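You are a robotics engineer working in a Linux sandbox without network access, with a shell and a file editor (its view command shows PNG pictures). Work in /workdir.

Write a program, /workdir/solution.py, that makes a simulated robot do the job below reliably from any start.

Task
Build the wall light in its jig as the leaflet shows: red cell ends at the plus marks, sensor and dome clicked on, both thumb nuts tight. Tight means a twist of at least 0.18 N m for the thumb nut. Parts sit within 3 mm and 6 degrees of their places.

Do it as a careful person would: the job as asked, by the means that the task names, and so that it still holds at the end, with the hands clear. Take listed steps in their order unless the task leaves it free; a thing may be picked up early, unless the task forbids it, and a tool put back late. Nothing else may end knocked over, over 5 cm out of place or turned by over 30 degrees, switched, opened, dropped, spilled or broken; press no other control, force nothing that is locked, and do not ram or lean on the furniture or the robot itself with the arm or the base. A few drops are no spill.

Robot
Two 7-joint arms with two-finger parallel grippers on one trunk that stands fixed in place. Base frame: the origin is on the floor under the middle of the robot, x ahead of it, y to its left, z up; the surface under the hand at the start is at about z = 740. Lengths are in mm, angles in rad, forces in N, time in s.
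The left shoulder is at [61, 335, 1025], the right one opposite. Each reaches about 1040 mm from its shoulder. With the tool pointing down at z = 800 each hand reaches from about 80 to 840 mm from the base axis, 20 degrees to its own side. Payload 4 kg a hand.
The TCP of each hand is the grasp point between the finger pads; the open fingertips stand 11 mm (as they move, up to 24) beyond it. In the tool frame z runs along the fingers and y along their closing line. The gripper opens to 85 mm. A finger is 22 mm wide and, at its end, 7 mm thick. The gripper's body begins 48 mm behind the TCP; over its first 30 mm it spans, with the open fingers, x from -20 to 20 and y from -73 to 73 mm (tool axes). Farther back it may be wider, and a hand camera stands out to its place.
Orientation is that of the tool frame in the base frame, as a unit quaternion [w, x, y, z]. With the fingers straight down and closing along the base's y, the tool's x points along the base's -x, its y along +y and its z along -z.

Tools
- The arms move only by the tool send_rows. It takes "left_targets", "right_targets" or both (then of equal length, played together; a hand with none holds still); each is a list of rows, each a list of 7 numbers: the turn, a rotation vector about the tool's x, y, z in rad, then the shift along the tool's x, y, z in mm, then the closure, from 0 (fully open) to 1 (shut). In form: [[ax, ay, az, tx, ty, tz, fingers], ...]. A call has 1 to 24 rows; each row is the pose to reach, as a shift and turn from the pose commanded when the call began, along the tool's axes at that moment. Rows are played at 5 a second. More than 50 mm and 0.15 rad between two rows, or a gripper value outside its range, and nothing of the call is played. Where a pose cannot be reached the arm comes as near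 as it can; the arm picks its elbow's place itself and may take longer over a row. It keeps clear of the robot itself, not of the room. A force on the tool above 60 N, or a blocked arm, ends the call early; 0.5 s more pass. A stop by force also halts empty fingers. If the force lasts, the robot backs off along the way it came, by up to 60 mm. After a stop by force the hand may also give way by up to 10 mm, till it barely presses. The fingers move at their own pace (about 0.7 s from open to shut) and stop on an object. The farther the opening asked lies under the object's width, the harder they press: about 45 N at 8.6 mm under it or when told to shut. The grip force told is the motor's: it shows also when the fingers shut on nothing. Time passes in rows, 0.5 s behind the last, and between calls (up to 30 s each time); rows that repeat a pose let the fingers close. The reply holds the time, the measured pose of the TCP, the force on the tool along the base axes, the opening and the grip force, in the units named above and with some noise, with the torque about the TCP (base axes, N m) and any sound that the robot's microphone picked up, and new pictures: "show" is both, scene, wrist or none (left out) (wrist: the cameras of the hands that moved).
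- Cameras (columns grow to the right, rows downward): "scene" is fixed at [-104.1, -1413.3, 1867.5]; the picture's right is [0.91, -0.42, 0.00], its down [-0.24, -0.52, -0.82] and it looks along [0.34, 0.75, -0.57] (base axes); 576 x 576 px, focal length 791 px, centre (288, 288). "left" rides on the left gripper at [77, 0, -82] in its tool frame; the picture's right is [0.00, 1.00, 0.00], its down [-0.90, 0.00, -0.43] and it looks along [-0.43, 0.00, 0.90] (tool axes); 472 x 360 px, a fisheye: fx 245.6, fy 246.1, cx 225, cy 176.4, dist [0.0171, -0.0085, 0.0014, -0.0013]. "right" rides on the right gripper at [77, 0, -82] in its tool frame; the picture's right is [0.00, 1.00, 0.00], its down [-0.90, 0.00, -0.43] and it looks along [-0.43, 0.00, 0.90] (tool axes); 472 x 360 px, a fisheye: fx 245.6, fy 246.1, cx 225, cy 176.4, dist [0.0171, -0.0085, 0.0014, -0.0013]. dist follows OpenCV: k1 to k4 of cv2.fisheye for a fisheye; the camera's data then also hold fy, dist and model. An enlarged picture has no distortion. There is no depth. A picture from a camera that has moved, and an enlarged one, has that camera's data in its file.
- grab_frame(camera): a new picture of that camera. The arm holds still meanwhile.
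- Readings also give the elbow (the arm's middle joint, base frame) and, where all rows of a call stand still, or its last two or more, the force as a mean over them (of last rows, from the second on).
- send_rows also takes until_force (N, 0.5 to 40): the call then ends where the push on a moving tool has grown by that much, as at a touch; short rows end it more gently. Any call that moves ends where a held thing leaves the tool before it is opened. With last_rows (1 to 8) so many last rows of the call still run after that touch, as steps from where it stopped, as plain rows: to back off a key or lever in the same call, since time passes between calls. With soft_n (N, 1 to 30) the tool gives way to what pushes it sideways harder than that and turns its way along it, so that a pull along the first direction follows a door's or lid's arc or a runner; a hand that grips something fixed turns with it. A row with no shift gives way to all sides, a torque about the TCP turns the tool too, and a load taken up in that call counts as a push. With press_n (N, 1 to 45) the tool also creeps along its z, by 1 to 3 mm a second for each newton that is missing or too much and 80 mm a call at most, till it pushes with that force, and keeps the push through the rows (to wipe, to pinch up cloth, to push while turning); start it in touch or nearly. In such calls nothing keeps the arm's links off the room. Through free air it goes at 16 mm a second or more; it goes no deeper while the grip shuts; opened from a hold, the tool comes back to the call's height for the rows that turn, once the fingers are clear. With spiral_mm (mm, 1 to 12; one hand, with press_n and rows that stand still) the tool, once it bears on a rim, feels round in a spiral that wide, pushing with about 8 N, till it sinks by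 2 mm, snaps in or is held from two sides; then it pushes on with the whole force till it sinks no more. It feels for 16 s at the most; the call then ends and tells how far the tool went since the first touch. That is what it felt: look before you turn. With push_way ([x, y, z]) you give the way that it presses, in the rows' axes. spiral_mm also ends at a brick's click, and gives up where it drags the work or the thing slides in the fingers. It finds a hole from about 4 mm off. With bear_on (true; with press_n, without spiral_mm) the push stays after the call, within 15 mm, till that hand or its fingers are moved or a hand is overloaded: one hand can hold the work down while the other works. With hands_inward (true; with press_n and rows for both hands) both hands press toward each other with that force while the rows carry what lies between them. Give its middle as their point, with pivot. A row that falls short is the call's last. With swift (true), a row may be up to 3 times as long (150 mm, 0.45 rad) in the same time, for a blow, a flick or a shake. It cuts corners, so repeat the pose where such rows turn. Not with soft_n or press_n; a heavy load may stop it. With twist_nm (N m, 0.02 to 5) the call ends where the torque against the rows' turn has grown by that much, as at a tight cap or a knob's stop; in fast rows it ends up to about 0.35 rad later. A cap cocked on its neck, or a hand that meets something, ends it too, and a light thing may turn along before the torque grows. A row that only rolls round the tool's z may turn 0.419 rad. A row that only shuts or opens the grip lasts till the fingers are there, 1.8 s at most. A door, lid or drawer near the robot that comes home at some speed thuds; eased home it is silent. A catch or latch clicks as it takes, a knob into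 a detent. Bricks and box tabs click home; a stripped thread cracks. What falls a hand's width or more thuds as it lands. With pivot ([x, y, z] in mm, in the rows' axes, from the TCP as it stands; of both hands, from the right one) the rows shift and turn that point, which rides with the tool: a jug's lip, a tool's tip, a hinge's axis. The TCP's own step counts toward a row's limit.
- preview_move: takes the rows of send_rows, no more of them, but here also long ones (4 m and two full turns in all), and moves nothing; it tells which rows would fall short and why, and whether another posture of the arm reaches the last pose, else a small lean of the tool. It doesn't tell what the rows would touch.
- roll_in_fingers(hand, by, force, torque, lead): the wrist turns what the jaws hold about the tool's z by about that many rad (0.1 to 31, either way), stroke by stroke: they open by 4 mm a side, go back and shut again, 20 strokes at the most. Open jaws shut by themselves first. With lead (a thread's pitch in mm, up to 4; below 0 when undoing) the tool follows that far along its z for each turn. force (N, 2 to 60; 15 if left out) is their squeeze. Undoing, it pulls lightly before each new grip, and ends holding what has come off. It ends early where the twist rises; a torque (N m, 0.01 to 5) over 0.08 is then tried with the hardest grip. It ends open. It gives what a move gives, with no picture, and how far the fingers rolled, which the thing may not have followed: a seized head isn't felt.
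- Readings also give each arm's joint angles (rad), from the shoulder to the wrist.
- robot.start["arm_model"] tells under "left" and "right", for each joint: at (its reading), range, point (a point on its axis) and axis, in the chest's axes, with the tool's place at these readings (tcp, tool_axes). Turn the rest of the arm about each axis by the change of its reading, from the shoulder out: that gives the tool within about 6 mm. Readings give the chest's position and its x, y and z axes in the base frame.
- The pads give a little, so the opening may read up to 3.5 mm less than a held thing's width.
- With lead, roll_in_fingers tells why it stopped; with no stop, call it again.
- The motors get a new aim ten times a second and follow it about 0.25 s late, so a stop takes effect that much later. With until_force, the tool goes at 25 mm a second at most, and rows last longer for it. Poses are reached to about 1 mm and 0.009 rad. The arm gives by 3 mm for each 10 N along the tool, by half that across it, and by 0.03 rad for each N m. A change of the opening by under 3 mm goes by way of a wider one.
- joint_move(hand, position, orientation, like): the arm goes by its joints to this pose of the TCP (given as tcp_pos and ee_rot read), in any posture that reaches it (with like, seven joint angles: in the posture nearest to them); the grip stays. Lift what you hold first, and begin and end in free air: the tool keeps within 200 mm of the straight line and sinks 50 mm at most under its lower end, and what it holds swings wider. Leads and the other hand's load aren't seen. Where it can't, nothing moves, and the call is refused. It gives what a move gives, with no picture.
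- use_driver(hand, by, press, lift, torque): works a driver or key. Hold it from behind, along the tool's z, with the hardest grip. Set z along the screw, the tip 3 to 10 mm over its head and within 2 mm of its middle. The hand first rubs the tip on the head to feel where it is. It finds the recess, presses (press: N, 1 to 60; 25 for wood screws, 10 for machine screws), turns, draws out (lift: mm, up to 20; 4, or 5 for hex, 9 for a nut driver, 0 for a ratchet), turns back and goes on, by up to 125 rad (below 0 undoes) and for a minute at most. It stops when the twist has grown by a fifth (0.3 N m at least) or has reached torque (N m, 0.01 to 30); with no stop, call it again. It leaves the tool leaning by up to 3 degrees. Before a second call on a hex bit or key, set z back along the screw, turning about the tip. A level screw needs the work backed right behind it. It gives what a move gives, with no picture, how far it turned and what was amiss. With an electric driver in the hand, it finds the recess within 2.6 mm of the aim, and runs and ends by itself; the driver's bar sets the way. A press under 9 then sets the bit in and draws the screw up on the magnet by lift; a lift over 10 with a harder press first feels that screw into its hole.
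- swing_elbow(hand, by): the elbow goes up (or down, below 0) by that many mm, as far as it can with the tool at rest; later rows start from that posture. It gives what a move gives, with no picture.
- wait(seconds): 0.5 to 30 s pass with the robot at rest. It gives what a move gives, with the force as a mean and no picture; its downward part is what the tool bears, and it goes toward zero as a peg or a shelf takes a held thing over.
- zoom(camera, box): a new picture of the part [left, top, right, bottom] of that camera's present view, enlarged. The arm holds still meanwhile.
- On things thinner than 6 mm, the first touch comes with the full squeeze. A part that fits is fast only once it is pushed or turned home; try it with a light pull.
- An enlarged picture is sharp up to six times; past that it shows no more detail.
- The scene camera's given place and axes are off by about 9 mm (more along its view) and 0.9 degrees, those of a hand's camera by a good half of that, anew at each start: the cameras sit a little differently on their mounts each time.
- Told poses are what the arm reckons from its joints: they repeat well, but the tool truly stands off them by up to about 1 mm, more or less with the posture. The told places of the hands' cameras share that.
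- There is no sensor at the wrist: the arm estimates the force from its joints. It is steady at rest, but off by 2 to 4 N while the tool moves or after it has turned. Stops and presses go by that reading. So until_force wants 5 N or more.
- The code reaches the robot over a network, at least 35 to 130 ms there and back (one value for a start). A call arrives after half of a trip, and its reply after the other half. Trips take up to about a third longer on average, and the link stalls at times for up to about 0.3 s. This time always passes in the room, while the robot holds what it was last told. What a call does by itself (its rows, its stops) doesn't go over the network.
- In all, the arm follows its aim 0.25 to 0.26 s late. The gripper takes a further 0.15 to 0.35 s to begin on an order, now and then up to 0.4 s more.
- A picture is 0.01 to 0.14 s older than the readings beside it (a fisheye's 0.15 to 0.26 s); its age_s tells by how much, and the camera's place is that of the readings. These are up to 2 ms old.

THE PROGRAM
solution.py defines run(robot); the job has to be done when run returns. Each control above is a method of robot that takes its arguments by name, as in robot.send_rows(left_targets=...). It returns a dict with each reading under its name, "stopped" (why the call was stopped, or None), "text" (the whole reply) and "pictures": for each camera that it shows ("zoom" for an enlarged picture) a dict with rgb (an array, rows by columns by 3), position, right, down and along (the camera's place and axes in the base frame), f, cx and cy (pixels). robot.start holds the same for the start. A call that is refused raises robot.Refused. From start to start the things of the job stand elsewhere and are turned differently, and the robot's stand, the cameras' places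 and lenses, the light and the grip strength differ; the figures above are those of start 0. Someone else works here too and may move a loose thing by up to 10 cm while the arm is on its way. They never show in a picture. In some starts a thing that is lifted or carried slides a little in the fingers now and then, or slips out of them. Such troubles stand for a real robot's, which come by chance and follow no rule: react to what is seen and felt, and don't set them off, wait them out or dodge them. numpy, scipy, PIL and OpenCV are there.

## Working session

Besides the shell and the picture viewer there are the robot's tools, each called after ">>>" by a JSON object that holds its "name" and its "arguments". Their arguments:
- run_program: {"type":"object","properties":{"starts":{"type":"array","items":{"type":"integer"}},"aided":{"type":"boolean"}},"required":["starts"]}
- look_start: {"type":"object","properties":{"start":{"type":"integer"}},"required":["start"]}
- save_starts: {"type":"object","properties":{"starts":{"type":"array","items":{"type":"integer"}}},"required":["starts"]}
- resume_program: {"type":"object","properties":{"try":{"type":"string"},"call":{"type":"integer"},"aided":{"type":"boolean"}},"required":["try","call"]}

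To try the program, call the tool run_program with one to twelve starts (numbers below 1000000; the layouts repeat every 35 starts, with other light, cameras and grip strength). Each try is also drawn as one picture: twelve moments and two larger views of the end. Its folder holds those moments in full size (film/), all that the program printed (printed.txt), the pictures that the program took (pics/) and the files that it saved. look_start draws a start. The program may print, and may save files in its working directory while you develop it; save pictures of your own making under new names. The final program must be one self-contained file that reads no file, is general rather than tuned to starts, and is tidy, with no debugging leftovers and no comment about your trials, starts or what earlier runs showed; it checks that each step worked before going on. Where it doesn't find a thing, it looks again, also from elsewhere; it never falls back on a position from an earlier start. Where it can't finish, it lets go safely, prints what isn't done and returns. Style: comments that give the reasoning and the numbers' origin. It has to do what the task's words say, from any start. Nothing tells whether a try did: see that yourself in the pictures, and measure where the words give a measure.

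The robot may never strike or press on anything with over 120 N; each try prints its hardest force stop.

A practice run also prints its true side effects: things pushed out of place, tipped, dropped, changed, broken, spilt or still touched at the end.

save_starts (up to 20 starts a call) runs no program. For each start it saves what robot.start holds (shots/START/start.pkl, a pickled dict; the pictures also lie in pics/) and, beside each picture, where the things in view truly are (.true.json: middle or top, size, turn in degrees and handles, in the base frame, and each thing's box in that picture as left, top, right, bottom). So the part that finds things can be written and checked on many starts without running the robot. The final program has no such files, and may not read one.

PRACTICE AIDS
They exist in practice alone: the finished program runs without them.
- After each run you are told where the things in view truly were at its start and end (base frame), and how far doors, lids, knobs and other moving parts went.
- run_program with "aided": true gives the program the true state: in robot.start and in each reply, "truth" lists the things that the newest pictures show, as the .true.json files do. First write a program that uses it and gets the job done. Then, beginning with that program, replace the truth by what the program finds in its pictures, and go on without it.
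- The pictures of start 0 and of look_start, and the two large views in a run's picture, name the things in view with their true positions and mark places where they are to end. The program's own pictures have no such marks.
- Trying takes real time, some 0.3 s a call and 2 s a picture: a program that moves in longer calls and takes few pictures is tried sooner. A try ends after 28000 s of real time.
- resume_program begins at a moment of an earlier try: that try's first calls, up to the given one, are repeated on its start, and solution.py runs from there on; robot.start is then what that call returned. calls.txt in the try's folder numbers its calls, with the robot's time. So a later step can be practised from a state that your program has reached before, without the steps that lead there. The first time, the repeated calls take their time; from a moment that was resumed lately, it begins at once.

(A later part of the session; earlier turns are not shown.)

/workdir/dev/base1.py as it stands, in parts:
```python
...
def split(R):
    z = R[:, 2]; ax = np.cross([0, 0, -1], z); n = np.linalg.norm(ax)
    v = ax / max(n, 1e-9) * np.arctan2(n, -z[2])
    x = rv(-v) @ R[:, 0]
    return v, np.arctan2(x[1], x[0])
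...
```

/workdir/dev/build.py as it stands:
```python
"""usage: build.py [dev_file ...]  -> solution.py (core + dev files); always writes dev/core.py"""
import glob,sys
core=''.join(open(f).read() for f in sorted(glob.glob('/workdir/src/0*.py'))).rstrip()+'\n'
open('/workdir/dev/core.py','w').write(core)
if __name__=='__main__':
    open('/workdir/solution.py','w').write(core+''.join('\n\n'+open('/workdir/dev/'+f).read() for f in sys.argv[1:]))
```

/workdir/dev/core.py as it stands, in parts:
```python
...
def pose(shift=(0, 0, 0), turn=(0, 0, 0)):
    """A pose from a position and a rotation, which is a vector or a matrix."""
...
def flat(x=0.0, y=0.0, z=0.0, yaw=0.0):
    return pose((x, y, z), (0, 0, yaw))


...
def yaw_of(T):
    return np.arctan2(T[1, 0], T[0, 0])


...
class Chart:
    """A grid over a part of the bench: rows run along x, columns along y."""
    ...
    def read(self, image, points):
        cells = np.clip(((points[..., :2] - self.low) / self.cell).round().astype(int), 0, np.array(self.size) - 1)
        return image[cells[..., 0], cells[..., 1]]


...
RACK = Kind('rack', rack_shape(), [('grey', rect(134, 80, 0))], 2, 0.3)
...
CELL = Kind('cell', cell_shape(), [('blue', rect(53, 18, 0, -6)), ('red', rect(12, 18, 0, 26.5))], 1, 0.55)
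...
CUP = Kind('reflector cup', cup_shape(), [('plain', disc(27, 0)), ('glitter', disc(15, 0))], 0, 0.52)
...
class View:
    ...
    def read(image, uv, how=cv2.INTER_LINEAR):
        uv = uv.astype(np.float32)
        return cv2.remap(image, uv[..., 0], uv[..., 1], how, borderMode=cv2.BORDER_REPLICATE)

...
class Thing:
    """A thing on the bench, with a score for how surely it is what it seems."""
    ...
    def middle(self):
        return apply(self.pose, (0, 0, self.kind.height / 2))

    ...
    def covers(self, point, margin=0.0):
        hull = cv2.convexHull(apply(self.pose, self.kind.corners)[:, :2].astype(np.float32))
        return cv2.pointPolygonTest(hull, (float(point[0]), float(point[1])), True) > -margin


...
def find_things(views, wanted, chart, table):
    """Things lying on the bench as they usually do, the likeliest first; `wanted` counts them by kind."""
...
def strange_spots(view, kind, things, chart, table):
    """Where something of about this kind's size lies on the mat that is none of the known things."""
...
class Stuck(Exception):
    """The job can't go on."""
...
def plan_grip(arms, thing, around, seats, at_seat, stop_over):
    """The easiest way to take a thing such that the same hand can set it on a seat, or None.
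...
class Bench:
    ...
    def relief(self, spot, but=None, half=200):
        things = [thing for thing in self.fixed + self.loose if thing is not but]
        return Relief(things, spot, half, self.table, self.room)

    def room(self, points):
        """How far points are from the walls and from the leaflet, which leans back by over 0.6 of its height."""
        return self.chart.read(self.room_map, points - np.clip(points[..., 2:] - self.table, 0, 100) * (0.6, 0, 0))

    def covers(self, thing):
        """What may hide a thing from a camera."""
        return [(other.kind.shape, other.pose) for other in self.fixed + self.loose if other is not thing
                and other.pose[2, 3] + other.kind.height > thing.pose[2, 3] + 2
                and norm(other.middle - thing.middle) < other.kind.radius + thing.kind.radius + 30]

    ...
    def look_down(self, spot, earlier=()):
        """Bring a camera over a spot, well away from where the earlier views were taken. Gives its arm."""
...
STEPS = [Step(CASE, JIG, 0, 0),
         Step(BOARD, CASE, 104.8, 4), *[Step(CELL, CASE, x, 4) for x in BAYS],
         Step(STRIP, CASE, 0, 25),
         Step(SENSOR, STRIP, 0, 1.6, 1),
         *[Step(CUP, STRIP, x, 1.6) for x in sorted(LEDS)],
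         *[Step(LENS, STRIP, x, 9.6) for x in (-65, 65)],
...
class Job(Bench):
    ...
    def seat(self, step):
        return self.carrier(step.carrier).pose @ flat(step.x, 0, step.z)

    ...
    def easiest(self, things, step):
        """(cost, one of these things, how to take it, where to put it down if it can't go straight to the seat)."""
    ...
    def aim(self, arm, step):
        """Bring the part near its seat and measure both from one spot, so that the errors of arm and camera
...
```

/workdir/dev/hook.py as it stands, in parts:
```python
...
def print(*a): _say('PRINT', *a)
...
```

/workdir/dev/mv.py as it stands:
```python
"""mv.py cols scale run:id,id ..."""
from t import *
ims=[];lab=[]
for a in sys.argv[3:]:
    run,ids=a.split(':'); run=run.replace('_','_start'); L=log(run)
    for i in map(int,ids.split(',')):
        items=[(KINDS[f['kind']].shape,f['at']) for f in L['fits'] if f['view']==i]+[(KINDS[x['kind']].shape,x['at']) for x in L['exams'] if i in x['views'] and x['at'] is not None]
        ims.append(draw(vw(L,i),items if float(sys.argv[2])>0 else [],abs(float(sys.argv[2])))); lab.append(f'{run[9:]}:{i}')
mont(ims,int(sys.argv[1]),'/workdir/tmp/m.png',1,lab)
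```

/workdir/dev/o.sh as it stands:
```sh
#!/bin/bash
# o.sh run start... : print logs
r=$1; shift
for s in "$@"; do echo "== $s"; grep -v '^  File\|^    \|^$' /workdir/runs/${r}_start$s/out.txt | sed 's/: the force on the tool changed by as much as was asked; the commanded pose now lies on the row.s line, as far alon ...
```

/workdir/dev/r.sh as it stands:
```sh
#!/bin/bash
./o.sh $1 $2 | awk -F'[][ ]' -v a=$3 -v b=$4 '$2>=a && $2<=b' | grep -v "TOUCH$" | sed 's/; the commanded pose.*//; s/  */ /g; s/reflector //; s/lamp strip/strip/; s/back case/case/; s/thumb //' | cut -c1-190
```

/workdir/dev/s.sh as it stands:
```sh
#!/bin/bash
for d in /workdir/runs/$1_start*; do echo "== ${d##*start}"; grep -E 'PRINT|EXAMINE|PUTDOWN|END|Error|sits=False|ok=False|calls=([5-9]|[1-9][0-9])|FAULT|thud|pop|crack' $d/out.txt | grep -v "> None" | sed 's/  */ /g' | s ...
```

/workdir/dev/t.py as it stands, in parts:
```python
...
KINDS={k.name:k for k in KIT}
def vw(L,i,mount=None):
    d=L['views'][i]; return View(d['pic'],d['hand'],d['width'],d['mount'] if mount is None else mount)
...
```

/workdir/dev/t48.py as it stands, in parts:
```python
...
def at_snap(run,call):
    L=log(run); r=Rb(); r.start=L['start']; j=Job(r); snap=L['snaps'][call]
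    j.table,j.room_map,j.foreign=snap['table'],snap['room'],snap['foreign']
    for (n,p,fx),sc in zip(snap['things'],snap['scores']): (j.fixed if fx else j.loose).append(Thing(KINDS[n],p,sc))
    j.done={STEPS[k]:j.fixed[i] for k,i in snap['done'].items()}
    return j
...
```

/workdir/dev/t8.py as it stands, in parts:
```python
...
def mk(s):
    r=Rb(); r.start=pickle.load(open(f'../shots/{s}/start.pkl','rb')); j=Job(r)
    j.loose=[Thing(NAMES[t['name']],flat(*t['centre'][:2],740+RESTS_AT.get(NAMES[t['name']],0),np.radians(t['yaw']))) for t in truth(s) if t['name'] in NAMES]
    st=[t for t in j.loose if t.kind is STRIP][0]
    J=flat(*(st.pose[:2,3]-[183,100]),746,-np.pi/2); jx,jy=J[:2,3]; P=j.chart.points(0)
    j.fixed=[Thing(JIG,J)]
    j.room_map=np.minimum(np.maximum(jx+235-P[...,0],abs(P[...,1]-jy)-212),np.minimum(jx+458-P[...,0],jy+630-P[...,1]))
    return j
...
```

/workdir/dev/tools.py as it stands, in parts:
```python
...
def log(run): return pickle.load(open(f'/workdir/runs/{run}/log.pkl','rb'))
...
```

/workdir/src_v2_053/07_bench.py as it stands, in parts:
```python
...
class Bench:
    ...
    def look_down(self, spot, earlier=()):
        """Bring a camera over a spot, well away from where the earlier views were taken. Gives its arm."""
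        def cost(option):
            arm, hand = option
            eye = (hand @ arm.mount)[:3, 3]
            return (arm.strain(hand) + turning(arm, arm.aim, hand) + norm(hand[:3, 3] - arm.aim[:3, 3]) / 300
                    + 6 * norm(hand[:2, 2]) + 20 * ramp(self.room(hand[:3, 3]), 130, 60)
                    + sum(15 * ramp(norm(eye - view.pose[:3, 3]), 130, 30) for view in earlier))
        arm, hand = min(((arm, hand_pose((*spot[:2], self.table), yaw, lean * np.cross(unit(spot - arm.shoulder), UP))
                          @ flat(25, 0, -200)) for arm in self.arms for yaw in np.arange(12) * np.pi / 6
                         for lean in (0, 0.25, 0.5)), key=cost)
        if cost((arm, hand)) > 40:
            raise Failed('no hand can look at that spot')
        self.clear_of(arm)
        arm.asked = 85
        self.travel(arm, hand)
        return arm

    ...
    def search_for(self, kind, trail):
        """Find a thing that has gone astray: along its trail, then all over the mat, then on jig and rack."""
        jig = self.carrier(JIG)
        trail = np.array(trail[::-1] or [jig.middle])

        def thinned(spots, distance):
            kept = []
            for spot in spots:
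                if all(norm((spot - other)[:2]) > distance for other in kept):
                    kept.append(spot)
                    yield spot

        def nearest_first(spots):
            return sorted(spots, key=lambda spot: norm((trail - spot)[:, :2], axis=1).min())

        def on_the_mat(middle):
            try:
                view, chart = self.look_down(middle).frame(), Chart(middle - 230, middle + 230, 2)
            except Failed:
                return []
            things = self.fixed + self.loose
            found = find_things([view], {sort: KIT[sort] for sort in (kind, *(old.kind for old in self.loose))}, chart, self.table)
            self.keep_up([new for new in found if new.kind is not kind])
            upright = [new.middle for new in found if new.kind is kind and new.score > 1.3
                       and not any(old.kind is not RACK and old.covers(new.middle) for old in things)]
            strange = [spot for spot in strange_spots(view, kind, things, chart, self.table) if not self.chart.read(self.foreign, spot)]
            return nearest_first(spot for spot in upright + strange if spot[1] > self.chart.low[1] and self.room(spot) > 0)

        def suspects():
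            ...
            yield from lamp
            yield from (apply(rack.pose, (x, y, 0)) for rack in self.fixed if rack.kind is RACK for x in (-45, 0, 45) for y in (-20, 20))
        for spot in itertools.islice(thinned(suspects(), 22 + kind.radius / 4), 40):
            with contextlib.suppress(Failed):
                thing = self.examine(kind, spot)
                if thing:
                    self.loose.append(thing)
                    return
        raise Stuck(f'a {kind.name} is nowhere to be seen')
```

```bash
cd /workdir/dev; ./s.sh 053 | grep -v "END\|is built"; ./r.sh 053 141 40 140 | cut -c1-200 | grep -v elbow
```

```text
== 136
[64 118] PRINT Trying again: the cell left the fingers on the way.
[72 129] EXAMINE#0 v32 cell [435. 288. 748.] -> [436. 287.2 749.1] tilt=0 m=1.19 cpu=3
[99 174] INSERT lamp strip ok=True calls=6
[250 415] INSERT dome ok=True calls=7
[251 417] > send_rows {} heard: pop
[253 418] SEAT dome shows=True sits=False off=[0.7 0.52 1.91] [ -3 -21 0]
[273 448] PRINT Trying again: the thumb nut is not where it was seen.
[282 459] EXAMINE#1 v98 thumb nut [ 677. -248. 748.] -> [ 675.9 -249.1 747.5] tilt=0 m=1.11 cpu=2
[309 687] PUTDOWN [470. 0. 740.]
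[310 692] PRINT Trying again: the thumb nut left the fingers on the way.
[319 704] EXAMINE#2 v107 thumb nut [717. 122. 748.] -> [717.7 121.6 747.5] tilt=0 m=0.88 cpu=3
== 137
[22 44] PRINT Trying again: the driver board is not where it was seen.
[30 57] EXAMINE#0 v19 driver board [412. 245. 749.] -> [411.4 244.9 749. ] tilt=0 m=1.71 cpu=20
[99 184] INSERT cell ok=False calls=22
[265 457] > send_rows {} heard: pop
[267 458] SEAT dome shows=True sits=False off=[ 0.65 -0.36 0.45] [-2 0 0]
[325 730] INSERT thumb nut ok=True calls=7
== 138
== 139
[25 52] PUTDOWN [430. 10. 740.]
[247 440] PRINT Trying again: the dome left the fingers on the way.
[255 449] EXAMINE#0 v88 dome [ 659. -272. 749.] -> [ 659.6 -273.9 749.4] tilt=0 m=0.93 cpu=2
== 140
[235 408] PRINT Trying again: the dome left the fingers on the way.
[243 419] EXAMINE#0 v87 dome [ 592. -100. 748.] -> [ 589. -101.5 750.5] tilt=179 m=0.75 cpu=3
[247 431] PUTDOWN [420. 0. 740.]
== 141
[50 94] PRINT Trying again: the fingers closed to 10 mm where the cell was.
[138 259] PRINT Giving up: a cell is nowhere to be seen. Not done: cell, cell, lamp strip, sensor, reflector cup, reflector cup, reflector cup, reflector cup, reflector c
== 142
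[103 173] INSERT lamp strip ok=True calls=20
[278 658] PUTDOWN [420. 0. 740.]
[287 682] PRINT Trying again: the thumb nut is not where it was seen.
[295 691] EXAMINE#0 v95 thumb nut [441. 55. 748.] -> [440.2 55. 747.5] tilt=0 m=1.18 cpu=4
== 143
[84 149] INSERT lamp strip ok=True calls=6
== 144
[26 50] PUTDOWN [390. 0. 740.]
== 145
[186 311] PRINT Trying again: the fingers closed to 24 mm where the lens was.
[194 321] EXAMINE#0 v74 lens [ 459. -217. 745.] -> [ 457.9 -217.5 745.2] tilt=0 m=1.40 cpu=13
== 146
[41 82] PRINT Trying again: the cell left the fingers on the way.
[50 94] EXAMINE#0 v24 cell [572. 266. 749.] -> [570.7 265.6 752.7] tilt=4 m=1.16 cpu=4
[74 143] PRINT Trying again: the cell left the fingers on the way.
[82 154] EXAMINE#1 v34 cell [391. 278. 748.] -> [391.7 275.1 749.1] tilt=0 m=1.20 cpu=3
[138 252] INSERT lamp strip ok=False calls=22
[147 266] INSERT lamp strip ok=True calls=6
[325 752] PRINT Trying again: the thumb nut left the fingers on the way.
[333 763] EXAMINE#2 v108 thumb nut [ 558. -272. 748.] -> [ 559.3 -270.2 747.5] tilt=0 m=0.74 cpu=2
== 147
[41 78] fit#13 v22 cell m=0.67 d=[ 0.32 -0.02 -0.42] [ 0 1 -1] z=783.8
[41 78] fit#14 v22 cell m=0.67 d=[ 0.37 -0.01 -0.47] [ 0 1 -1] z=783.8
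[41 78] hold d=[-0.05 -0.04 0. ] [ 0 1 -1]
[41 78] reg v22 err=[0.2 0.2 0.5] 2 m=0.60
[41 78] carrier d=[-0.2 -0.02 0. ] [ 0 0 -1] m=0.59
[43 82] lowered err=[0.6 0.4 0.8] [ 1 -2 0] F=[-0.4 0.8 2.3]
[43 82] INSERT cell ok=True calls=2
[46 85] reg v23 err=[ 0.1 0.1 -0.2] 3 m=0.54
[46 85] carrier d=[-0.03 0.01 0. ] [0 0 0] m=0.56
[46 85] fit#15 v23 cell m=0.70 d=[ 0.07 -0.11 0.21] [ 0 -1 0] z=750.0
[46 85] SEAT cell shows=True sits=True off=[ 0.1 -0.12 0.21] [ 0 -1 0]
[46 85] STEP 3 cell
[47 89] PICK cell [345. 336. 749.] tilt=0 left cost=3.8 open=36 lean=[-0. 6. 0.] yaw=9
[48 89] fit#16 v24 cell m=0.78 d=[-0.02 0.13 0.13] [0 1 0] z=740.1
[49 92] lowered err=[0.6 0.3 0.4] [-1 2 -2] F=[-0.7 1. -0.4]
[50 94] PRINT Trying again: the fingers closed to 10 mm where the cell was.
[84 163] EXAMINE#0 v37 cell [533. 265. 746.] -> None cpu=4
[88 172] EXAMINE#1 v39 cell [533. 215. 746.] -> None cpu=3
[93 180] EXAMINE#2 v41 cell [533. 165. 746.] -> None cpu=4
[97 188] EXAMINE#3 v43 cell [533. 115. 746.] -> None cpu=4
[101 196] EXAMINE#4 v45 cell [533. 65. 746.] -> None cpu=4
[105 203] EXAMINE#5 v47 cell [532. 15. 746.] -> None cpu=4
[110 214] EXAMINE#6 v49 cell [528. 370. 740.] -> None cpu=4
[114 222] EXAMINE#7 v51 cell [488. 370. 740.] -> None cpu=4
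[119 232] EXAMINE#8 v53 cell [528. 415. 740.] -> None cpu=3
[126 242] EXAMINE#9 v55 cell [488. 415. 740.] -> None cpu=3
[131 250] EXAMINE#10 v57 cell [528. 460. 740.] -> None cpu=3
[138 259] EXAMINE#11 v59 cell [488. 460. 740.] -> None cpu=3
[138 259] PRINT Giving up: a cell is nowhere to be seen. Not done: cell, cell, strip, sensor, cup, reflector cup, reflector cup, reflector cup, reflector cup, reflector cup, lens, lens, hood
[139 264] END real 395 cpu 79
```

```bash
cd /workdir/dev; python mv.py 3 0.8 053_141:24,25,26; cat > t52.py <<'E'
from t import *
L=log('053_start141'); s=L['snaps'][46]
ch=Chart((180,-660),(1060,720),2)
p=np.array([303,405,749.])
print('room',ch.read(s['room'],p),'foreign', ch.read(s['foreign'],p))
things=[Thing(KINDS[n],q) for n,q,f in s['things']]
print([(t.kind.name,t.middle.round()) for t in things if norm(t.middle-p)<200])
things=[t for t in things if not (t.kind is CELL and norm(t.middle[:2]-(345,336))<10)]
for i in (25,26,27):
    v=vw(L,i); m=np.array([345,336,749.]); c=Chart(m-230,m+230,2)
    print(i,v.hand[:3,3],[(t.kind.name,t.middle.round(),round(t.score,2)) for t in find_things([v],{CELL:3},c,740.)], strange_spots(v,CELL,things,c,740.))
cv2.imwrite('../tmp/room.png',np.hstack([np.clip(s['room']+128,0,255).astype(np.uint8)*(s['room']>0),s['foreign'].astype(np.uint8)*255])[::-1,::-1])
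E
python t52.py
```

```text
room 464.0905084140377 foreign False
[('cell', array([345., 336., 749.])), ('cell', array([316., 258., 749.]))]
25 [369.8 335.  940. ] [('cell', array([304., 404., 749.]), np.float64(1.9)), ('cell', array([317., 258., 749.]), np.float64(1.9))] [array([302.18 , 405.585, 748.   ])]
26 [384.4 299.9 939.9] [('cell', array([304., 404., 749.]), np.float64(2.0)), ('cell', array([317., 258., 749.]), np.float64(1.94))] [array([302.089, 405.708, 748.   ])]
27 [385.3 549.4 940.3] [('cell', array([303., 405., 749.]), np.float64(1.8)), ('cell', array([320., 266., 749.]), np.float64(1.54))] [array([302.526, 403.805, 748.   ])]
```

View /workdir/tmp/m.png

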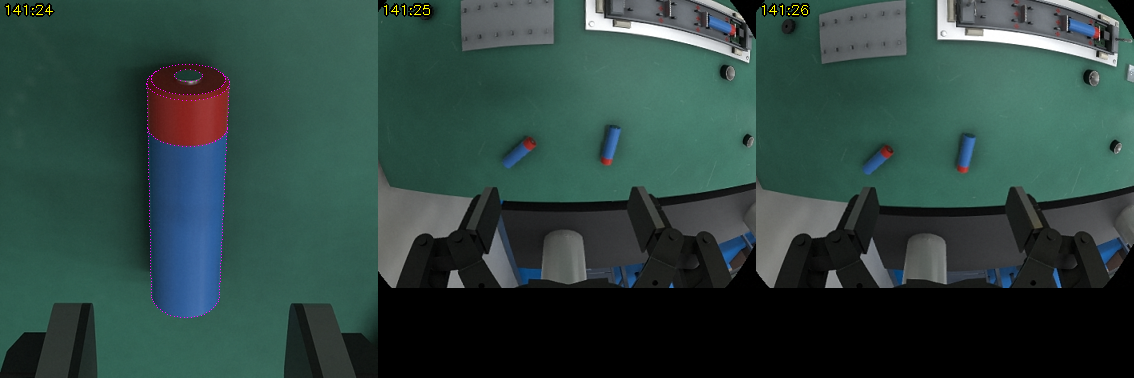

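```bash
cd /workdir/dev; cat t48.py; cat >> t52.py <<'E'
for k in range(50,62):
    n,a,r=L['calls'][k]; print(k+1,n,[x for x in a], r.get('left_tcp_pos'), r['stopped'])
E
python t52.py | tail -12
```

```text
"""choose at a snapshot"""
from t import *
class Rb: pass
def at_snap(run,call):
    L=log(run); r=Rb(); r.start=L['start']; j=Job(r); snap=L['snaps'][call]
    j.table,j.room_map,j.foreign=snap['table'],snap['room'],snap['foreign']
    for (n,p,fx),sc in zip(snap['things'],snap['scores']): (j.fixed if fx else j.loose).append(Thing(KINDS[n],p,sc))
    j.done={STEPS[k]:j.fixed[i] for k,i in snap['done'].items()}
    return j
if __name__=='__main__':
  for call in sys.argv[2:]:
    j=at_snap(sys.argv[1],int(call)); step=next(s for s in STEPS if s not in j.done); t0=time.time()
    th,p,spots=j.choose(step); print(th.kind.name,th.middle.round(),p.arm.side,round(p.cost,1),p.hold.grip,np.degrees(lean_and_yaw(inv(p.hold.held))[0]).round(),inv(p.hold.held)[:3,3].round(1),bool(spots),p.opening,round(time.time()-t0,1))
51 send_rows ['left_targets'] [347.3, 336.5, 767.3] None
52 send_rows ['left_targets'] [346.8, 336.5, 812.7] None
53 send_rows ['left_targets', 'swift'] [369.8, 335.0, 940.0] None
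54 grab_frame ['camera'] None None
55 send_rows ['left_targets', 'swift'] [384.4, 299.9, 939.9] None
56 grab_frame ['camera'] None None
57 send_rows ['left_targets', 'swift'] [384.8, 499.4, 940.0] None
58 send_rows ['left_targets', 'swift'] [385.3, 549.4, 940.3] None
59 grab_frame ['camera'] None None
60 send_rows ['left_targets', 'swift'] [385.1, 50.2, 939.6] None
61 grab_frame ['camera'] None None
62 send_rows ['left_targets', 'swift'] [560.3, 180.2, 940.7] None
```

```bash
cd /workdir/dev; cat > t53.py <<'E'
"""maps: where can we look (two views) and pick"""
from t import *
from t48 import at_snap
j=at_snap('053_start141',46); j.room_map[:]=1000; j.loose=[]
j.fixed=[t for t in j.fixed if t.kind is not RACK]
def trav(arm,goal): arm.aim=arm.pose=goal
j.travel=trav; j.clear_of=lambda a:None
class V:
    def __init__(s,p): s.pose=p
xs=[int(a) for a in sys.argv[1].split(',')]; ys=range(0,701,70)
print('    ',*[f'{y:>11}' for y in ys])
for x in xs:
    row=[]
    for y in ys:
        vs=[]; s=''
        try:
            for _ in range(2):
                a=j.look_down(np.array([x,y,748.]),vs); vs.append(V(a.aim@a.mount)); s+=a.side[0]
            s+=f'{norm((vs[0].pose-vs[1].pose)[:3,3]):.0f}'
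        except Failed: s='--'
        c=[]
        for kind,yaw in ((CUP,0),(CELL,0),(CELL,np.pi/2)):
            th=Thing(kind,flat(x,y,740,yaw)); seats=[flat(420,0,740,k*np.pi/6) for k in range(12)]
            p=plan_grip(j.arms,th,j.relief(th.middle,th),seats,j.relief(seats[0][:3,3],th),True)
            c.append('-' if not p else str(min(int(p.cost/5),9)))
        row.append(f"{s:>7}/{''.join(c)}")
    print(f'{x:4}',*row,flush=True)
E
python t53.py 245,265,285,305,325,345,850,900,950
```

```text
               0          70         140         210         280         350         420         490         560         630         700
 245   rr145/000   rr145/000   rr145/000   rr103/001      --/111      --/112      --/111      --/000   ll144/000   ll144/000   ll144/000
 265   rr145/000   rr145/000   rr157/000   rr103/000      --/001      --/012      --/001      --/000   ll144/000   ll144/000   ll144/000
 285   rr145/000   rr145/000   rr164/000   rr103/000      --/001      --/001      --/001     ll0/000   ll144/000   ll144/000   ll144/000
 305   rr145/000   rr145/000   rr157/000   rl128/000      --/001      --/001      --/000   ll144/000   ll144/000   ll144/000   ll144/000
 325   rr145/000   rr145/000   rr145/000   lr127/000      --/000      --/001   ll102/000   ll144/000   ll144/000   ll144/000   ll144/000
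 345   rr145/000   rr145/000   rr145/000   rl162/000   ll102/000   ll144/000   ll144/000   ll144/000   ll144/000   ll144/000   ll144/000
 850   rr145/12-   rr145/11-   rr178/114   ll144/11-   ll177/11-   ll177/11-   ll177/11-   ll144/114   ll144/114   ll144/11-   ll144/12-
 900   rr198/23-   rr178/22-   ll144/12-   ll144/11-   ll144/11-   ll144/11-   ll144/11-   ll144/11-   ll144/22-   ll144/22-   ll197/33-
 950   rr145/9--   ll144/34-   ll197/23-   ll204/22-   ll177/22-   ll144/22-   ll177/22-   ll197/22-   ll197/33-   ll144/39-   ll102/---
```

```bash
cd /workdir/dev; python - <<'E'
p='../src/07_bench.py'
s=open(p).read()
a="for lean in (0, 0.25, 0.5)), key=cost)"
b="for lean in np.linspace(-0.5, 0.5, 5)), key=cost)"
assert a in s
open(p,'w').write(s.replace(a,b))
E
python t53.py 235,265,305,345; cat t8.py
```

```text
               0          70         140         210         280         350         420         490         560         630         700
 235   rr145/000   rr145/000   rl151/000   ll144/010   ll144/002   ll144/112   ll144/011   ll144/000   ll144/000   ll131/000   ll144/000
 265   rr145/000   rr145/000   rl129/000   ll144/000   ll144/001   ll144/002   ll144/001   ll135/000   ll144/000   ll144/000   ll144/000
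 305   rr145/000   rr145/000   rl129/000   ll144/000   ll144/001   ll144/001   ll131/000   ll144/000   ll144/000   ll144/000   ll144/000
 345   rr145/000   rr145/000   rr145/000   ll144/000   ll144/000   ll144/000   ll144/000   ll144/000   ll144/000   ll144/000   ll144/000
from t import *
NAMES={'back case':CASE,'light hood':HOOD,'lamp strip':STRIP,'lithium cell':CELL,'driver board':BOARD,'reflector cup':CUP,'triple lens':LENS,'sensor block':SENSOR,'sensor dome':DOME,'thumb nut':NUT}
class Rb: pass
def mk(s):
    r=Rb(); r.start=pickle.load(open(f'../shots/{s}/start.pkl','rb')); j=Job(r)
    j.loose=[Thing(NAMES[t['name']],flat(*t['centre'][:2],740+RESTS_AT.get(NAMES[t['name']],0),np.radians(t['yaw']))) for t in truth(s) if t['name'] in NAMES]
    st=[t for t in j.loose if t.kind is STRIP][0]
    J=flat(*(st.pose[:2,3]-[183,100]),746,-np.pi/2); jx,jy=J[:2,3]; P=j.chart.points(0)
    j.fixed=[Thing(JIG,J)]
    j.room_map=np.minimum(np.maximum(jx+235-P[...,0],abs(P[...,1]-jy)-212),np.minimum(jx+458-P[...,0],jy+630-P[...,1]))
    return j
if __name__=='__main__':
  for s in range(int(sys.argv[1]),35,2):
    j=mk(s); out=[]
    for step in STEPS:
        th,p,spots=j.choose(step)
        if not th:
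            c=[t for t in j.loose if t.kind is step.kind]
            if not c: continue
            th=c[0]; out.append(f'{th.kind.name} NONE {th.middle.round()} {np.degrees(yaw_of(th.pose)):.0f}')
        else:
            l=np.degrees(lean_and_yaw(inv(p.hold.held))[0])
            if p.hold.grip is not GRIPS[th.kind] or p.cost>9 or spots or abs(p.hand[2,1])>.01: out.append(f'{th.kind.name.split()[-1]} {p.arm.side[0]} c{p.cost:.0f} r{np.degrees(p.hand[2,1]):.0f} p{np.degrees(p.hand[2,0]):.0f}'+(' STOP' if spots else '')+(f' w{p.hold.grip.width:.0f}' if p.hold.grip is not GRIPS[th.kind] else '')+(f' {th.middle.round()}' if p.cost>14 else ''))
        th.pose=j.seat(step); j.loose.remove(th); j.fixed.append(th)
    print(s,j.fixed[0].pose[:2,3].astype(int),' | '.join(out),flush=True)
```

```bash
cd /workdir/dev; cat > t54.py <<'E'
"""moved parts: is there a plan and a look?"""
from t8 import *
rng=np.random.default_rng(int(sys.argv[1])); n=0
class V:
    def __init__(s,p): s.pose=p
for s in range(int(sys.argv[1])%2,35,2):
    j=mk(s)
    def trav(arm,goal): arm.aim=arm.pose=goal
    j.travel=trav; j.clear_of=lambda a:None
    for step in STEPS:
        c=[t for t in j.loose if t.kind is step.kind]
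        if not c: continue
        th=c[0]; home=th.pose; tries=0
        for _ in range(60):
            a=rng.uniform(0,6.28); th.pose=pose(rng.uniform(55,100)*np.array([np.cos(a),np.sin(a),0]))@home@flat(yaw=rng.uniform(-1,1)*(1 if th.kind.radius<100 else .5))
            P=th.points; O=np.concatenate([o.points for o in j.fixed+j.loose if o is not th])
            if cKDTree(O[:,:2]).query(P[:,:2])[0].min()<10 or j.fixed[0].covers(th.middle) or j.room(P*(1,1,0)).min()<8 or P[:,0].min()<245: continue
            tries+=1; n+=1
            if not (330<th.middle[0]<690 and abs(th.middle[1])<450 and th.kind.radius<100):
                cost,_,p,spots=j.easiest([th],step); vs=[]
                try:
                    for _ in range(2): a=j.look_down(th.middle,vs); vs.append(V(a.aim@a.mount))
                except Failed: pass
                if cost>32 or len(vs)<2: print(s,th.kind.name,home[:2,3].round(),th.middle[:2].round(),round(np.degrees(yaw_of(th.pose))),f'cost={cost:.0f} looks={len(vs)} room={j.room(P*(1,1,0)).min():.0f}',flush=True)
            if tries>=2: break
        th.pose=j.seat(step); j.loose.remove(th); j.fixed.append(th)
print('n',n)
E
(timeout 550 python t54.py 0 > ../tmp/a.txt 2>&1 &) ; timeout 550 python t54.py 1 > ../tmp/b.txt 2>&1; sleep 15; cat ../tmp/a.txt ../tmp/b.txt
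```

```text
26 driver board [862. 423.] [906. 377.] -73 cost=54 looks=2 room=8
7 lens [ 854. -316.] [ 936. -354.] 98 cost=inf looks=2 room=32
n 533
```

```bash
cd /workdir/dev; python - <<'E'
p='../src/07_bench.py'
s=open(p).read()
def sub(a,b):
    global s
    assert s.count(a)==1,a
    s=s.replace(a,b)
sub("""        trail = np.array(trail[::-1] or [jig.middle])
""","""        trail, glimpsed = np.array(trail[::-1] or [jig.middle]), []
""")
sub("""            upright = [new.middle for new in found if new.kind is kind and new.score > 1.3
                       and not any(old.kind is not RACK and old.covers(new.middle) for old in things)]
            strange = [spot for spot in strange_spots(view, kind, things, chart, self.table) if not self.chart.read(self.foreign, spot)]
            return nearest_first(spot for spot in upright + strange if spot[1] > self.chart.low[1] and self.room(spot) > 0)
""","""            upright = [new for new in found if new.kind is kind and new.score > 1.3
                       and not any(old.kind is not RACK and old.covers(new.middle) for old in things)]
            glimpsed.extend(new for new in upright if new.score > 1.7 and not self.chart.read(self.foreign, new.middle)
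                            and not any(old.covers(new.middle) for old in self.mistaken))
            spots = [spot for spot in strange_spots(view, kind, things, chart, self.table) if not self.chart.read(self.foreign, spot)]
            spots += [new.middle for new in upright]
            return nearest_first(spot for spot in spots if spot[1] > self.chart.low[1] and self.room(spot) > 0)
""")
sub("""        raise Stuck(f'a {kind.name} is nowhere to be seen')
""","""        if not glimpsed:
            raise Stuck(f'a {kind.name} is nowhere to be seen')
        self.loose.append(max(glimpsed, key=lambda thing: thing.score))  # it is looked at once more before it is gripped
""")
open(p,'w').write(s)
E
./r.sh 053 136 240 268 | cut -c1-110 | grep -v "carrier\|STEP\|reg "; echo; ./r.sh 053 137 258 267 | cut -c1-110| grep -v "carrier\|STEP\|reg "; echo;  ./r.sh 053 137 70 105 | cut -c1-110
```

```text
[240 398] fit#86 v88 dome m=0.48 d=[ 0.31 -0.21 0.57] [0 0 0] z=740.6
[240 398] gripped w=26.0 dheld=[-0.18 -0.28 0.21] [-3 -1 0] F=[-1.5 1.9 0.5]
[243 404] fit#87 v89 dome m=0.54 d=[0.25 0.03 0.58] [0 0 0] z=818.7
[243 404] fit#88 v89 dome m=0.67 d=[ 0.55 -0.11 1.47] [-29 -19 0] z=819.6
[243 404] hold d=[ 0.55 -0.11 1.47] [-29 -19 0]
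[245 408] lowered err=[0.2 0.9 2. ] [ 1 -8 1] F=[ 1.3 -1.9 1.5]
[247 411] lowered err=[0.4 0.9 2.1] [ 1 -8 1] F=[-1. 0.9 2. ]
[249 413] lowered err=[0.6 0.6 1.8] [ 0 -13 1] F=[-0.5 0.4 2.9]
[250 415] > send_rows {'until_force': 18} heard: snap
[250 415] lowered err=[0.9 0.9 1. ] [-2 -5 3] F=[-4.6 -3.9 16.3]
[250 415] INSERT dome ok=True calls=7
[251 417] > send_rows {} heard: pop
[253 418] fit#89 v90 dome m=0.81 d=[0.62 0.58 1.91] [ -3 -21 0] z=796.7
[253 418] SEAT dome shows=True sits=False off=[0.7 0.52 1.91] [ -3 -21 0]
[255 423] elbow [ 186. -422.1 1415. ] -> [ 187. -416.8 1416. ]
[257 425] elbow [ 174.1 -429. 1418. ] -> [ 174.1 -429. 1418. ]
[258 428] PICK dome [583. 91. 806.] tilt=1 left cost=2.4 open=44 lean=[-0. -0. 0.] yaw=-90
[259 428] fit#90 v91 dome m=0.83 d=[0.73 0.04 0.31] [0 0 0] z=797.0
[260 432] lowered err=[-1.4 -0.8 -1. ] [-1 -2 -2] F=[0.7 1.2 1.1]
[262 433] fit#91 v92 dome m=0.55 d=[ 0.74 -0.14 -0.54] [-2 0 0] z=796.1
[262 433] gripped w=26.0 dheld=[ 0.35 -0.18 0.8 ] [-4 1 2] F=[0.5 1.5 1.4]
[264 435] fit#92 v93 dome m=0.65 d=[-0.31 -0.01 -0.47] [0 0 0] z=817.9
[264 435] fit#93 v93 dome m=0.68 d=[-0.59 -0.07 -1.22] [ -1 -26 0] z=817.2
[264 435] hold d=[ 0.04 0. -0. ] [0 0 0]
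[266 438] lowered err=[-0.2 -0.1 1. ] [ 1 -7 0] F=[-0.4 0.2 -0.1]
[266 438] INSERT dome ok=True calls=2

[258 445] lowered err=[ 0. 0.1 -0.6] [ 1 1 -3] F=[0.1 0.6 0.2]
[260 447] fit#89 v89 dome m=0.52 d=[-1.06 -0.14 -0.37] [1 0 0] z=739.6
[260 447] gripped w=26.0 dheld=[-0.66 -0.11 0.52] [ 2 -2 3] F=[ 0.3 -1.4 0.1]
[262 451] fit#90 v90 dome m=0.60 d=[-0.08 -0.05 -0.09] [0 0 0] z=817.7
[262 451] fit#91 v90 dome m=0.67 d=[ 0.68 -0.11 0.11] [ 7 -79 0] z=817.9
[262 451] hold d=[-0.01 -0.05 -0. ] [0 0 0]
[264 455] > send_rows {'until_force': 9} heard: snap
[264 455] lowered err=[ 0.1 0.2 -0.4] [0 2 0] F=[-3.2 -0.8 6.7]
[264 455] INSERT dome ok=True calls=2
[265 457] > send_rows {} heard: pop
[267 458] fit#92 v91 dome m=0.86 d=[ 0.67 -0.42 0.45] [-2 0 0] z=795.2
[267 458] SEAT dome shows=True sits=False off=[ 0.65 -0.36 0.45] [-2 0 0]

[70 144] reg v31 err=[ 0.2 -0.2 1.1] -2 m=0.57
[70 144] carrier d=[-0.04 -0.01 0. ] [0 0 0] m=0.57
[70 144] fit#21 v31 cell m=0.72 d=[ 0.06 -0.41 0.17] [0 1 0] z=750.0
[70 144] SEAT cell shows=True sits=True off=[ 0.11 -0.4 0.17] [0 1 1]
[70 144] STEP 4 cell
[71 150] PICK cell [474. 311. 753.] tilt=0 left cost=10.3 open=36 lean=[ 4. -23. 0.] yaw=88
[72 150] fit#22 v32 cell m=0.77 d=[ 0.18 -2.1 0.47] [ 0 0 -14] z=744.5
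[73 154] lowered err=[-0.2 0.3 -0.2] [ 4 0 -2] F=[1.9 0.3 0.8]
[75 155] fit#23 v33 cell m=0.51 d=[-0.02 0.23 -0.15] [ 0 -1 23] z=744.3
[75 155] gripped w=18.5 dheld=[0.02 0.23 0.18] [ 0 -4 25] F=[2. 0. 0.6]
[77 160] fit#24 v34 cell m=0.63 d=[ 0.29 -0.16 -0.21] [0 0 7] z=783.8
[77 160] fit#25 v34 cell m=0.65 d=[ 0.58 -0.17 -0.35] [ 0 -2 7] z=783.7
[77 160] hold d=[-0.11 -0.17 -0. ] [0 0 7]
[77 160] reg v34 err=[ 0.2 -0.4 0.7] 0 m=0.43
[77 160] carrier d=[0.21 0.03 0. ] [0 0 0] m=0.42
[79 164] lowered err=[0.1 2.1 6.9] [-3 -1 4] F=[0.8 1. 0. ]
[81 166] lowered err=[0.2 0.3 8. ] [-3 -1 4] F=[-0.3 0.5 0.8]
[83 168] lowered err=[0.4 0.2 8.1] [-3 -1 4] F=[0. 0.9 1.2]
[85 170] lowered err=[ 0. -0.3 7.7] [-3 -1 4] F=[0.2 0.4 0.6]
[87 172] lowered err=[0.6 0.2 7.9] [-1 4 -3] F=[-1.1 0.1 0.8]
[89 174] lowered err=[-0.5 0.1 8. ] [ 0 3 -1] F=[0.1 1. 1.1]
[91 176] lowered err=[-0.5 0.3 7.9] [-1 5 -2] F=[-1.4 0.6 1.5]
[93 178] lowered err=[-0.5 0.2 7.9] [ 0 3 -1] F=[-0.2 0. 0.3]
[95 180] lowered err=[-0.2 0.1 7.9] [ 1 -1 3] F=[-0.5 0.5 1.4]
[97 182] lowered err=[ 0.6 -0.3 7.8] [ 0 2 -5] F=[ 0.7 -0.1 0.9]
[99 184] fit#26 v35 cell m=0.11 d=[-0.1 -0.33 -0.33] [0 0 6] z=785.9
[99 184] fit#27 v35 cell m=0.64 d=[ 2.39 -0.04 0.07] [ 0 -242 -17] z=786.3
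[99 184] hold d=[ 2.39 -0.04 0.07] [ 0 -242 -17]
[99 184] INSERT cell ok=False calls=22
[101 186] fit#28 v36 cell m=0.61 d=[ 0.13 -0. -0.1 ] [ 0 0 -1] z=783.4
[101 186] fit#29 v36 cell m=0.61 d=[ 0.23 0. -0.18] [ 0 -1 -1] z=783.3
[101 186] hold d=[ 0.01 -0.01 0. ] [ 0 0 -1]
[101 186] reg v36 err=[ 0.1 -0.4 0.6] -1 m=0.51
[101 186] carrier d=[0.01 0.01 0. ] [0 0 0] m=0.47
[103 190] lowered err=[-0. 0.5 0.5] [-1 -3 -3] F=[-1.2 1.7 4.7]
[103 190] INSERT cell ok=True calls=2
```

```bash
cd /workdir/dev; ./r.sh 053 142 74 106 | cut -c1-100 | grep -v "STEP\|elbow"; echo; ./r.sh 053 146 106 150 | cut -c1-100| grep -v "STEP\|elbow"
```

```text
[74 133] reg v31 err=[0.5 0. 0.4] 2 m=0.47
[74 133] carrier d=[-0.01 -0.01 0. ] [0 0 0] m=0.46
[74 133] fit#25 v31 cell m=0.70 d=[ 0.26 -0.23 0.02] [0 3 3] z=749.8
[74 133] SEAT cell shows=True sits=True off=[ 0.28 -0.22 0.02] [0 3 4]
[75 136] PICK strip [715. 190. 755.] tilt=0 left cost=0.4 open=58 lean=[-0. -0. 0.] yaw=90
[76 136] fit#26 v32 strip m=0.64 d=[ 0.88 0.39 -0.13] [0 1 1] z=751.9
[77 136] fit#27 v32 strip m=0.65 d=[-0.12 -0.42 0.17] [0 1 1] z=751.8
[78 140] lowered err=[ 0.1 -0. -0. ] [7 0 1] F=[0.2 1.3 0.3]
[80 142] fit#28 v34 strip m=0.62 d=[-0.27 0.07 -0.1 ] [ 0 1 -2] z=751.9
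[80 142] gripped w=39.7 dheld=[-0.23 -0. -0.16] [-6 0 -1] F=[ 0.6 1.2 -0.2]
[83 145] fit#29 v35 strip m=0.62 d=[-0.07 -0.01 -0.09] [0 1 0] z=828.1
[83 145] fit#30 v35 strip m=0.62 d=[-0.07 -0.01 -0.08] [-2 2 0] z=828.1
[83 145] hold d=[-0.01 -0. -0. ] [0 1 0]
[83 145] reg v36 err=[ 0.9 -0.5 0.4] -1 m=0.46
[83 145] carrier d=[ 0.01 -0.02 0. ] [0 0 0] m=0.41
[85 150] lowered err=[ 0.4 0.1 21.7] [-2 2 4] F=[-0.5 2.3 -1. ]
[87 152] lowered err=[ 0.3 0.1 21.7] [-5 2 4] F=[-0.8 1.4 1.6]
[89 154] lowered err=[ 0. 1. 21.7] [-4 -3 4] F=[0.2 2. 1.7]
[91 156] lowered err=[ 0.1 -0.8 21.7] [-4 -3 4] F=[-0.2 1.5 0.4]
[93 159] lowered err=[ 0.7 0.9 21.7] [-4 -5 4] F=[-0.1 2.4 0.6]
[95 161] lowered err=[-0.9 -0.1 21.8] [-4 0 4] F=[0.1 1.4 0.4]
[97 163] lowered err=[-0.4 0.9 21.2] [ 5 -5 4] F=[-0.1 0.9 0.2]
[99 166] lowered err=[ 0.3 -0.1 11.5] [13 -3 4] F=[-1.5 1.7 2.1]
[101 169] lowered err=[-0.2 1. 9.9] [-13 2 7] F=[-0.5 2.4 0.1]
[103 173] lowered err=[0.4 0.5 1.6] [-8 -1 -4] F=[-1.2 3.6 4.8]
[103 173] INSERT strip ok=True calls=20
[106 176] reg v37 err=[0.5 0.5 0.1] 4 m=0.61
[106 176] carrier d=[0.3 0.08 0. ] [0 0 0] m=0.63
[106 176] fit#31 v37 strip m=0.64 d=[-1.22 -0.49 -0.33] [1 6 0] z=770.5
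[106 176] SEAT strip shows=True sits=True off=[-0.92 -0.41 -0.33] [1 6 0]

== 146
[107 208] reg v42 err=[0.3 1.5 0.3] 3 m=0.50
[107 208] carrier d=[0.04 0.06 0. ] [0 0 0] m=0.54
[107 208] fit#30 v42 cell m=0.66 d=[-0.19 0.72 0.21] [0 1 1] z=750.0
[107 208] SEAT cell shows=True sits=True off=[-0.22 0.66 0.21] [0 1 1]
[108 211] PICK strip [716. 140. 755.] tilt=0 left cost=0.4 open=58 lean=[-0. -0. 0.] yaw=-90
[109 211] fit#31 v43 strip m=0.66 d=[-0.36 -0.57 -0.3 ] [ 0 1 -1] z=751.7
[110 211] fit#32 v43 strip m=0.67 d=[-0.23 -0.4 0.12] [0 1 0] z=751.8
[111 215] lowered err=[-0.3 -0.2 -0.2] [ 0 -1 1] F=[-0.6 -0.4 0.4]
[113 217] fit#33 v45 strip m=0.68 d=[ 0.04 0.2 -0.01] [0 0 1] z=752.0
[113 217] gripped w=39.9 dheld=[-0.16 0.18 0.24] [-2 0 -1] F=[-0.6 -0.4 0.1]
[116 220] fit#34 v46 strip m=0.66 d=[-0.02 -0.02 0. ] [0 0 0] z=827.1
[116 220] fit#35 v46 strip m=0.66 d=[-0.03 -0.01 -0. ] [2 0 0] z=827.1
[116 220] hold d=[-0.02 -0.02 -0. ] [0 0 0]
[116 220] reg v47 err=[ 0.5 0.9 -0.4] 4 m=0.44
[116 220] carrier d=[-0. 0.05 0. ] [0 0 0] m=0.41
[118 226] lowered err=[ 0.1 -0.1 5.5] [0 2 0] F=[ 1.8 -0.6 0.4]
[120 228] lowered err=[0.1 0.1 5.5] [0 2 0] F=[-0.4 0. 0.5]
[122 231] lowered err=[0.3 0.2 5.2] [-5 4 0] F=[0.1 0.2 0.1]
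[124 234] lowered err=[-0.2 0.4 5.3] [-2 4 -3] F=[-0.1 -0.2 1.5]
[126 237] lowered err=[-0.3 -0.8 5.3] [-5 4 -6] F=[-0.9 -0.7 0.1]
[128 240] lowered err=[0.6 0.6 5.3] [-3 0 0] F=[-0.1 0.4 0.8]
[130 242] lowered err=[-0.1 -0.4 5.2] [-5 1 -4] F=[-0.4 0.2 1.7]
[132 245] lowered err=[-0.5 0.1 5.5] [-3 0 -4] F=[0.2 0.1 0.8]
[134 247] lowered err=[-0.2 -0.1 5.5] [ 0 -3 6] F=[ 0.1 -0.6 1.6]
[136 250] lowered err=[-0.3 -0.2 5.1] [ 0 0 -5] F=[ 0.4 -1.1 2.5]
[138 252] fit#36 v48 strip m=0.22 d=[-0.5 -0.22 -0.47] [0 0 5] z=840.7
[138 252] fit#37 v48 strip m=0.65 d=[-0.05 0.02 -5.12] [2 9 3] z=836.1
[138 252] hold d=[-0.05 0.02 -5.12] [2 9 3]
[138 252] INSERT strip ok=False calls=22
[141 255] fit#38 v49 strip m=0.67 d=[-0. 0.01 -0.01] [0 0 0] z=828.1
[141 255] fit#39 v49 strip m=0.67 d=[-0.01 0.02 -0.01] [0 0 0] z=828.1
[141 255] hold d=[0. 0.01 0. ] [0 0 0]
[141 255] reg v50 err=[ 0.3 0.3 -0.4] 7 m=0.45
[141 255] carrier d=[0.1 0.03 0. ] [0 0 0] m=0.39
[143 260] lowered err=[ 0.4 0.4 10.9] [-8 -4 1] F=[-1.4 0.7 1.4]
[145 263] lowered err=[-0. 0.6 10.1] [6 4 0] F=[ 0. -0.1 -0.1]
[147 266] lowered err=[ 0.2 -0.1 1. ] [15 -1 1] F=[-1.9 -1.3 3.9]
[147 266] INSERT strip ok=True calls=6
[150 270] reg v51 err=[0.2 0.4 0. ] 3 m=0.54
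[150 270] carrier d=[-0.91 0. 0. ] [0 0 1] m=0.56
[150 270] fit#40 v51 strip m=0.66 d=[-1.44 0.38 0.02] [-1 3 3] z=770.8
[150 270] SEAT strip shows=True sits=True off=[-0.53 0.38 0.02] [-1 3 2]
```

```bash
cd /workdir; cp -r src src_v2_054; cd dev; python build.py hook.py; cd ..; python -c "import ast;ast.parse(open('solution.py').read())"
```

```text
(no output)
```

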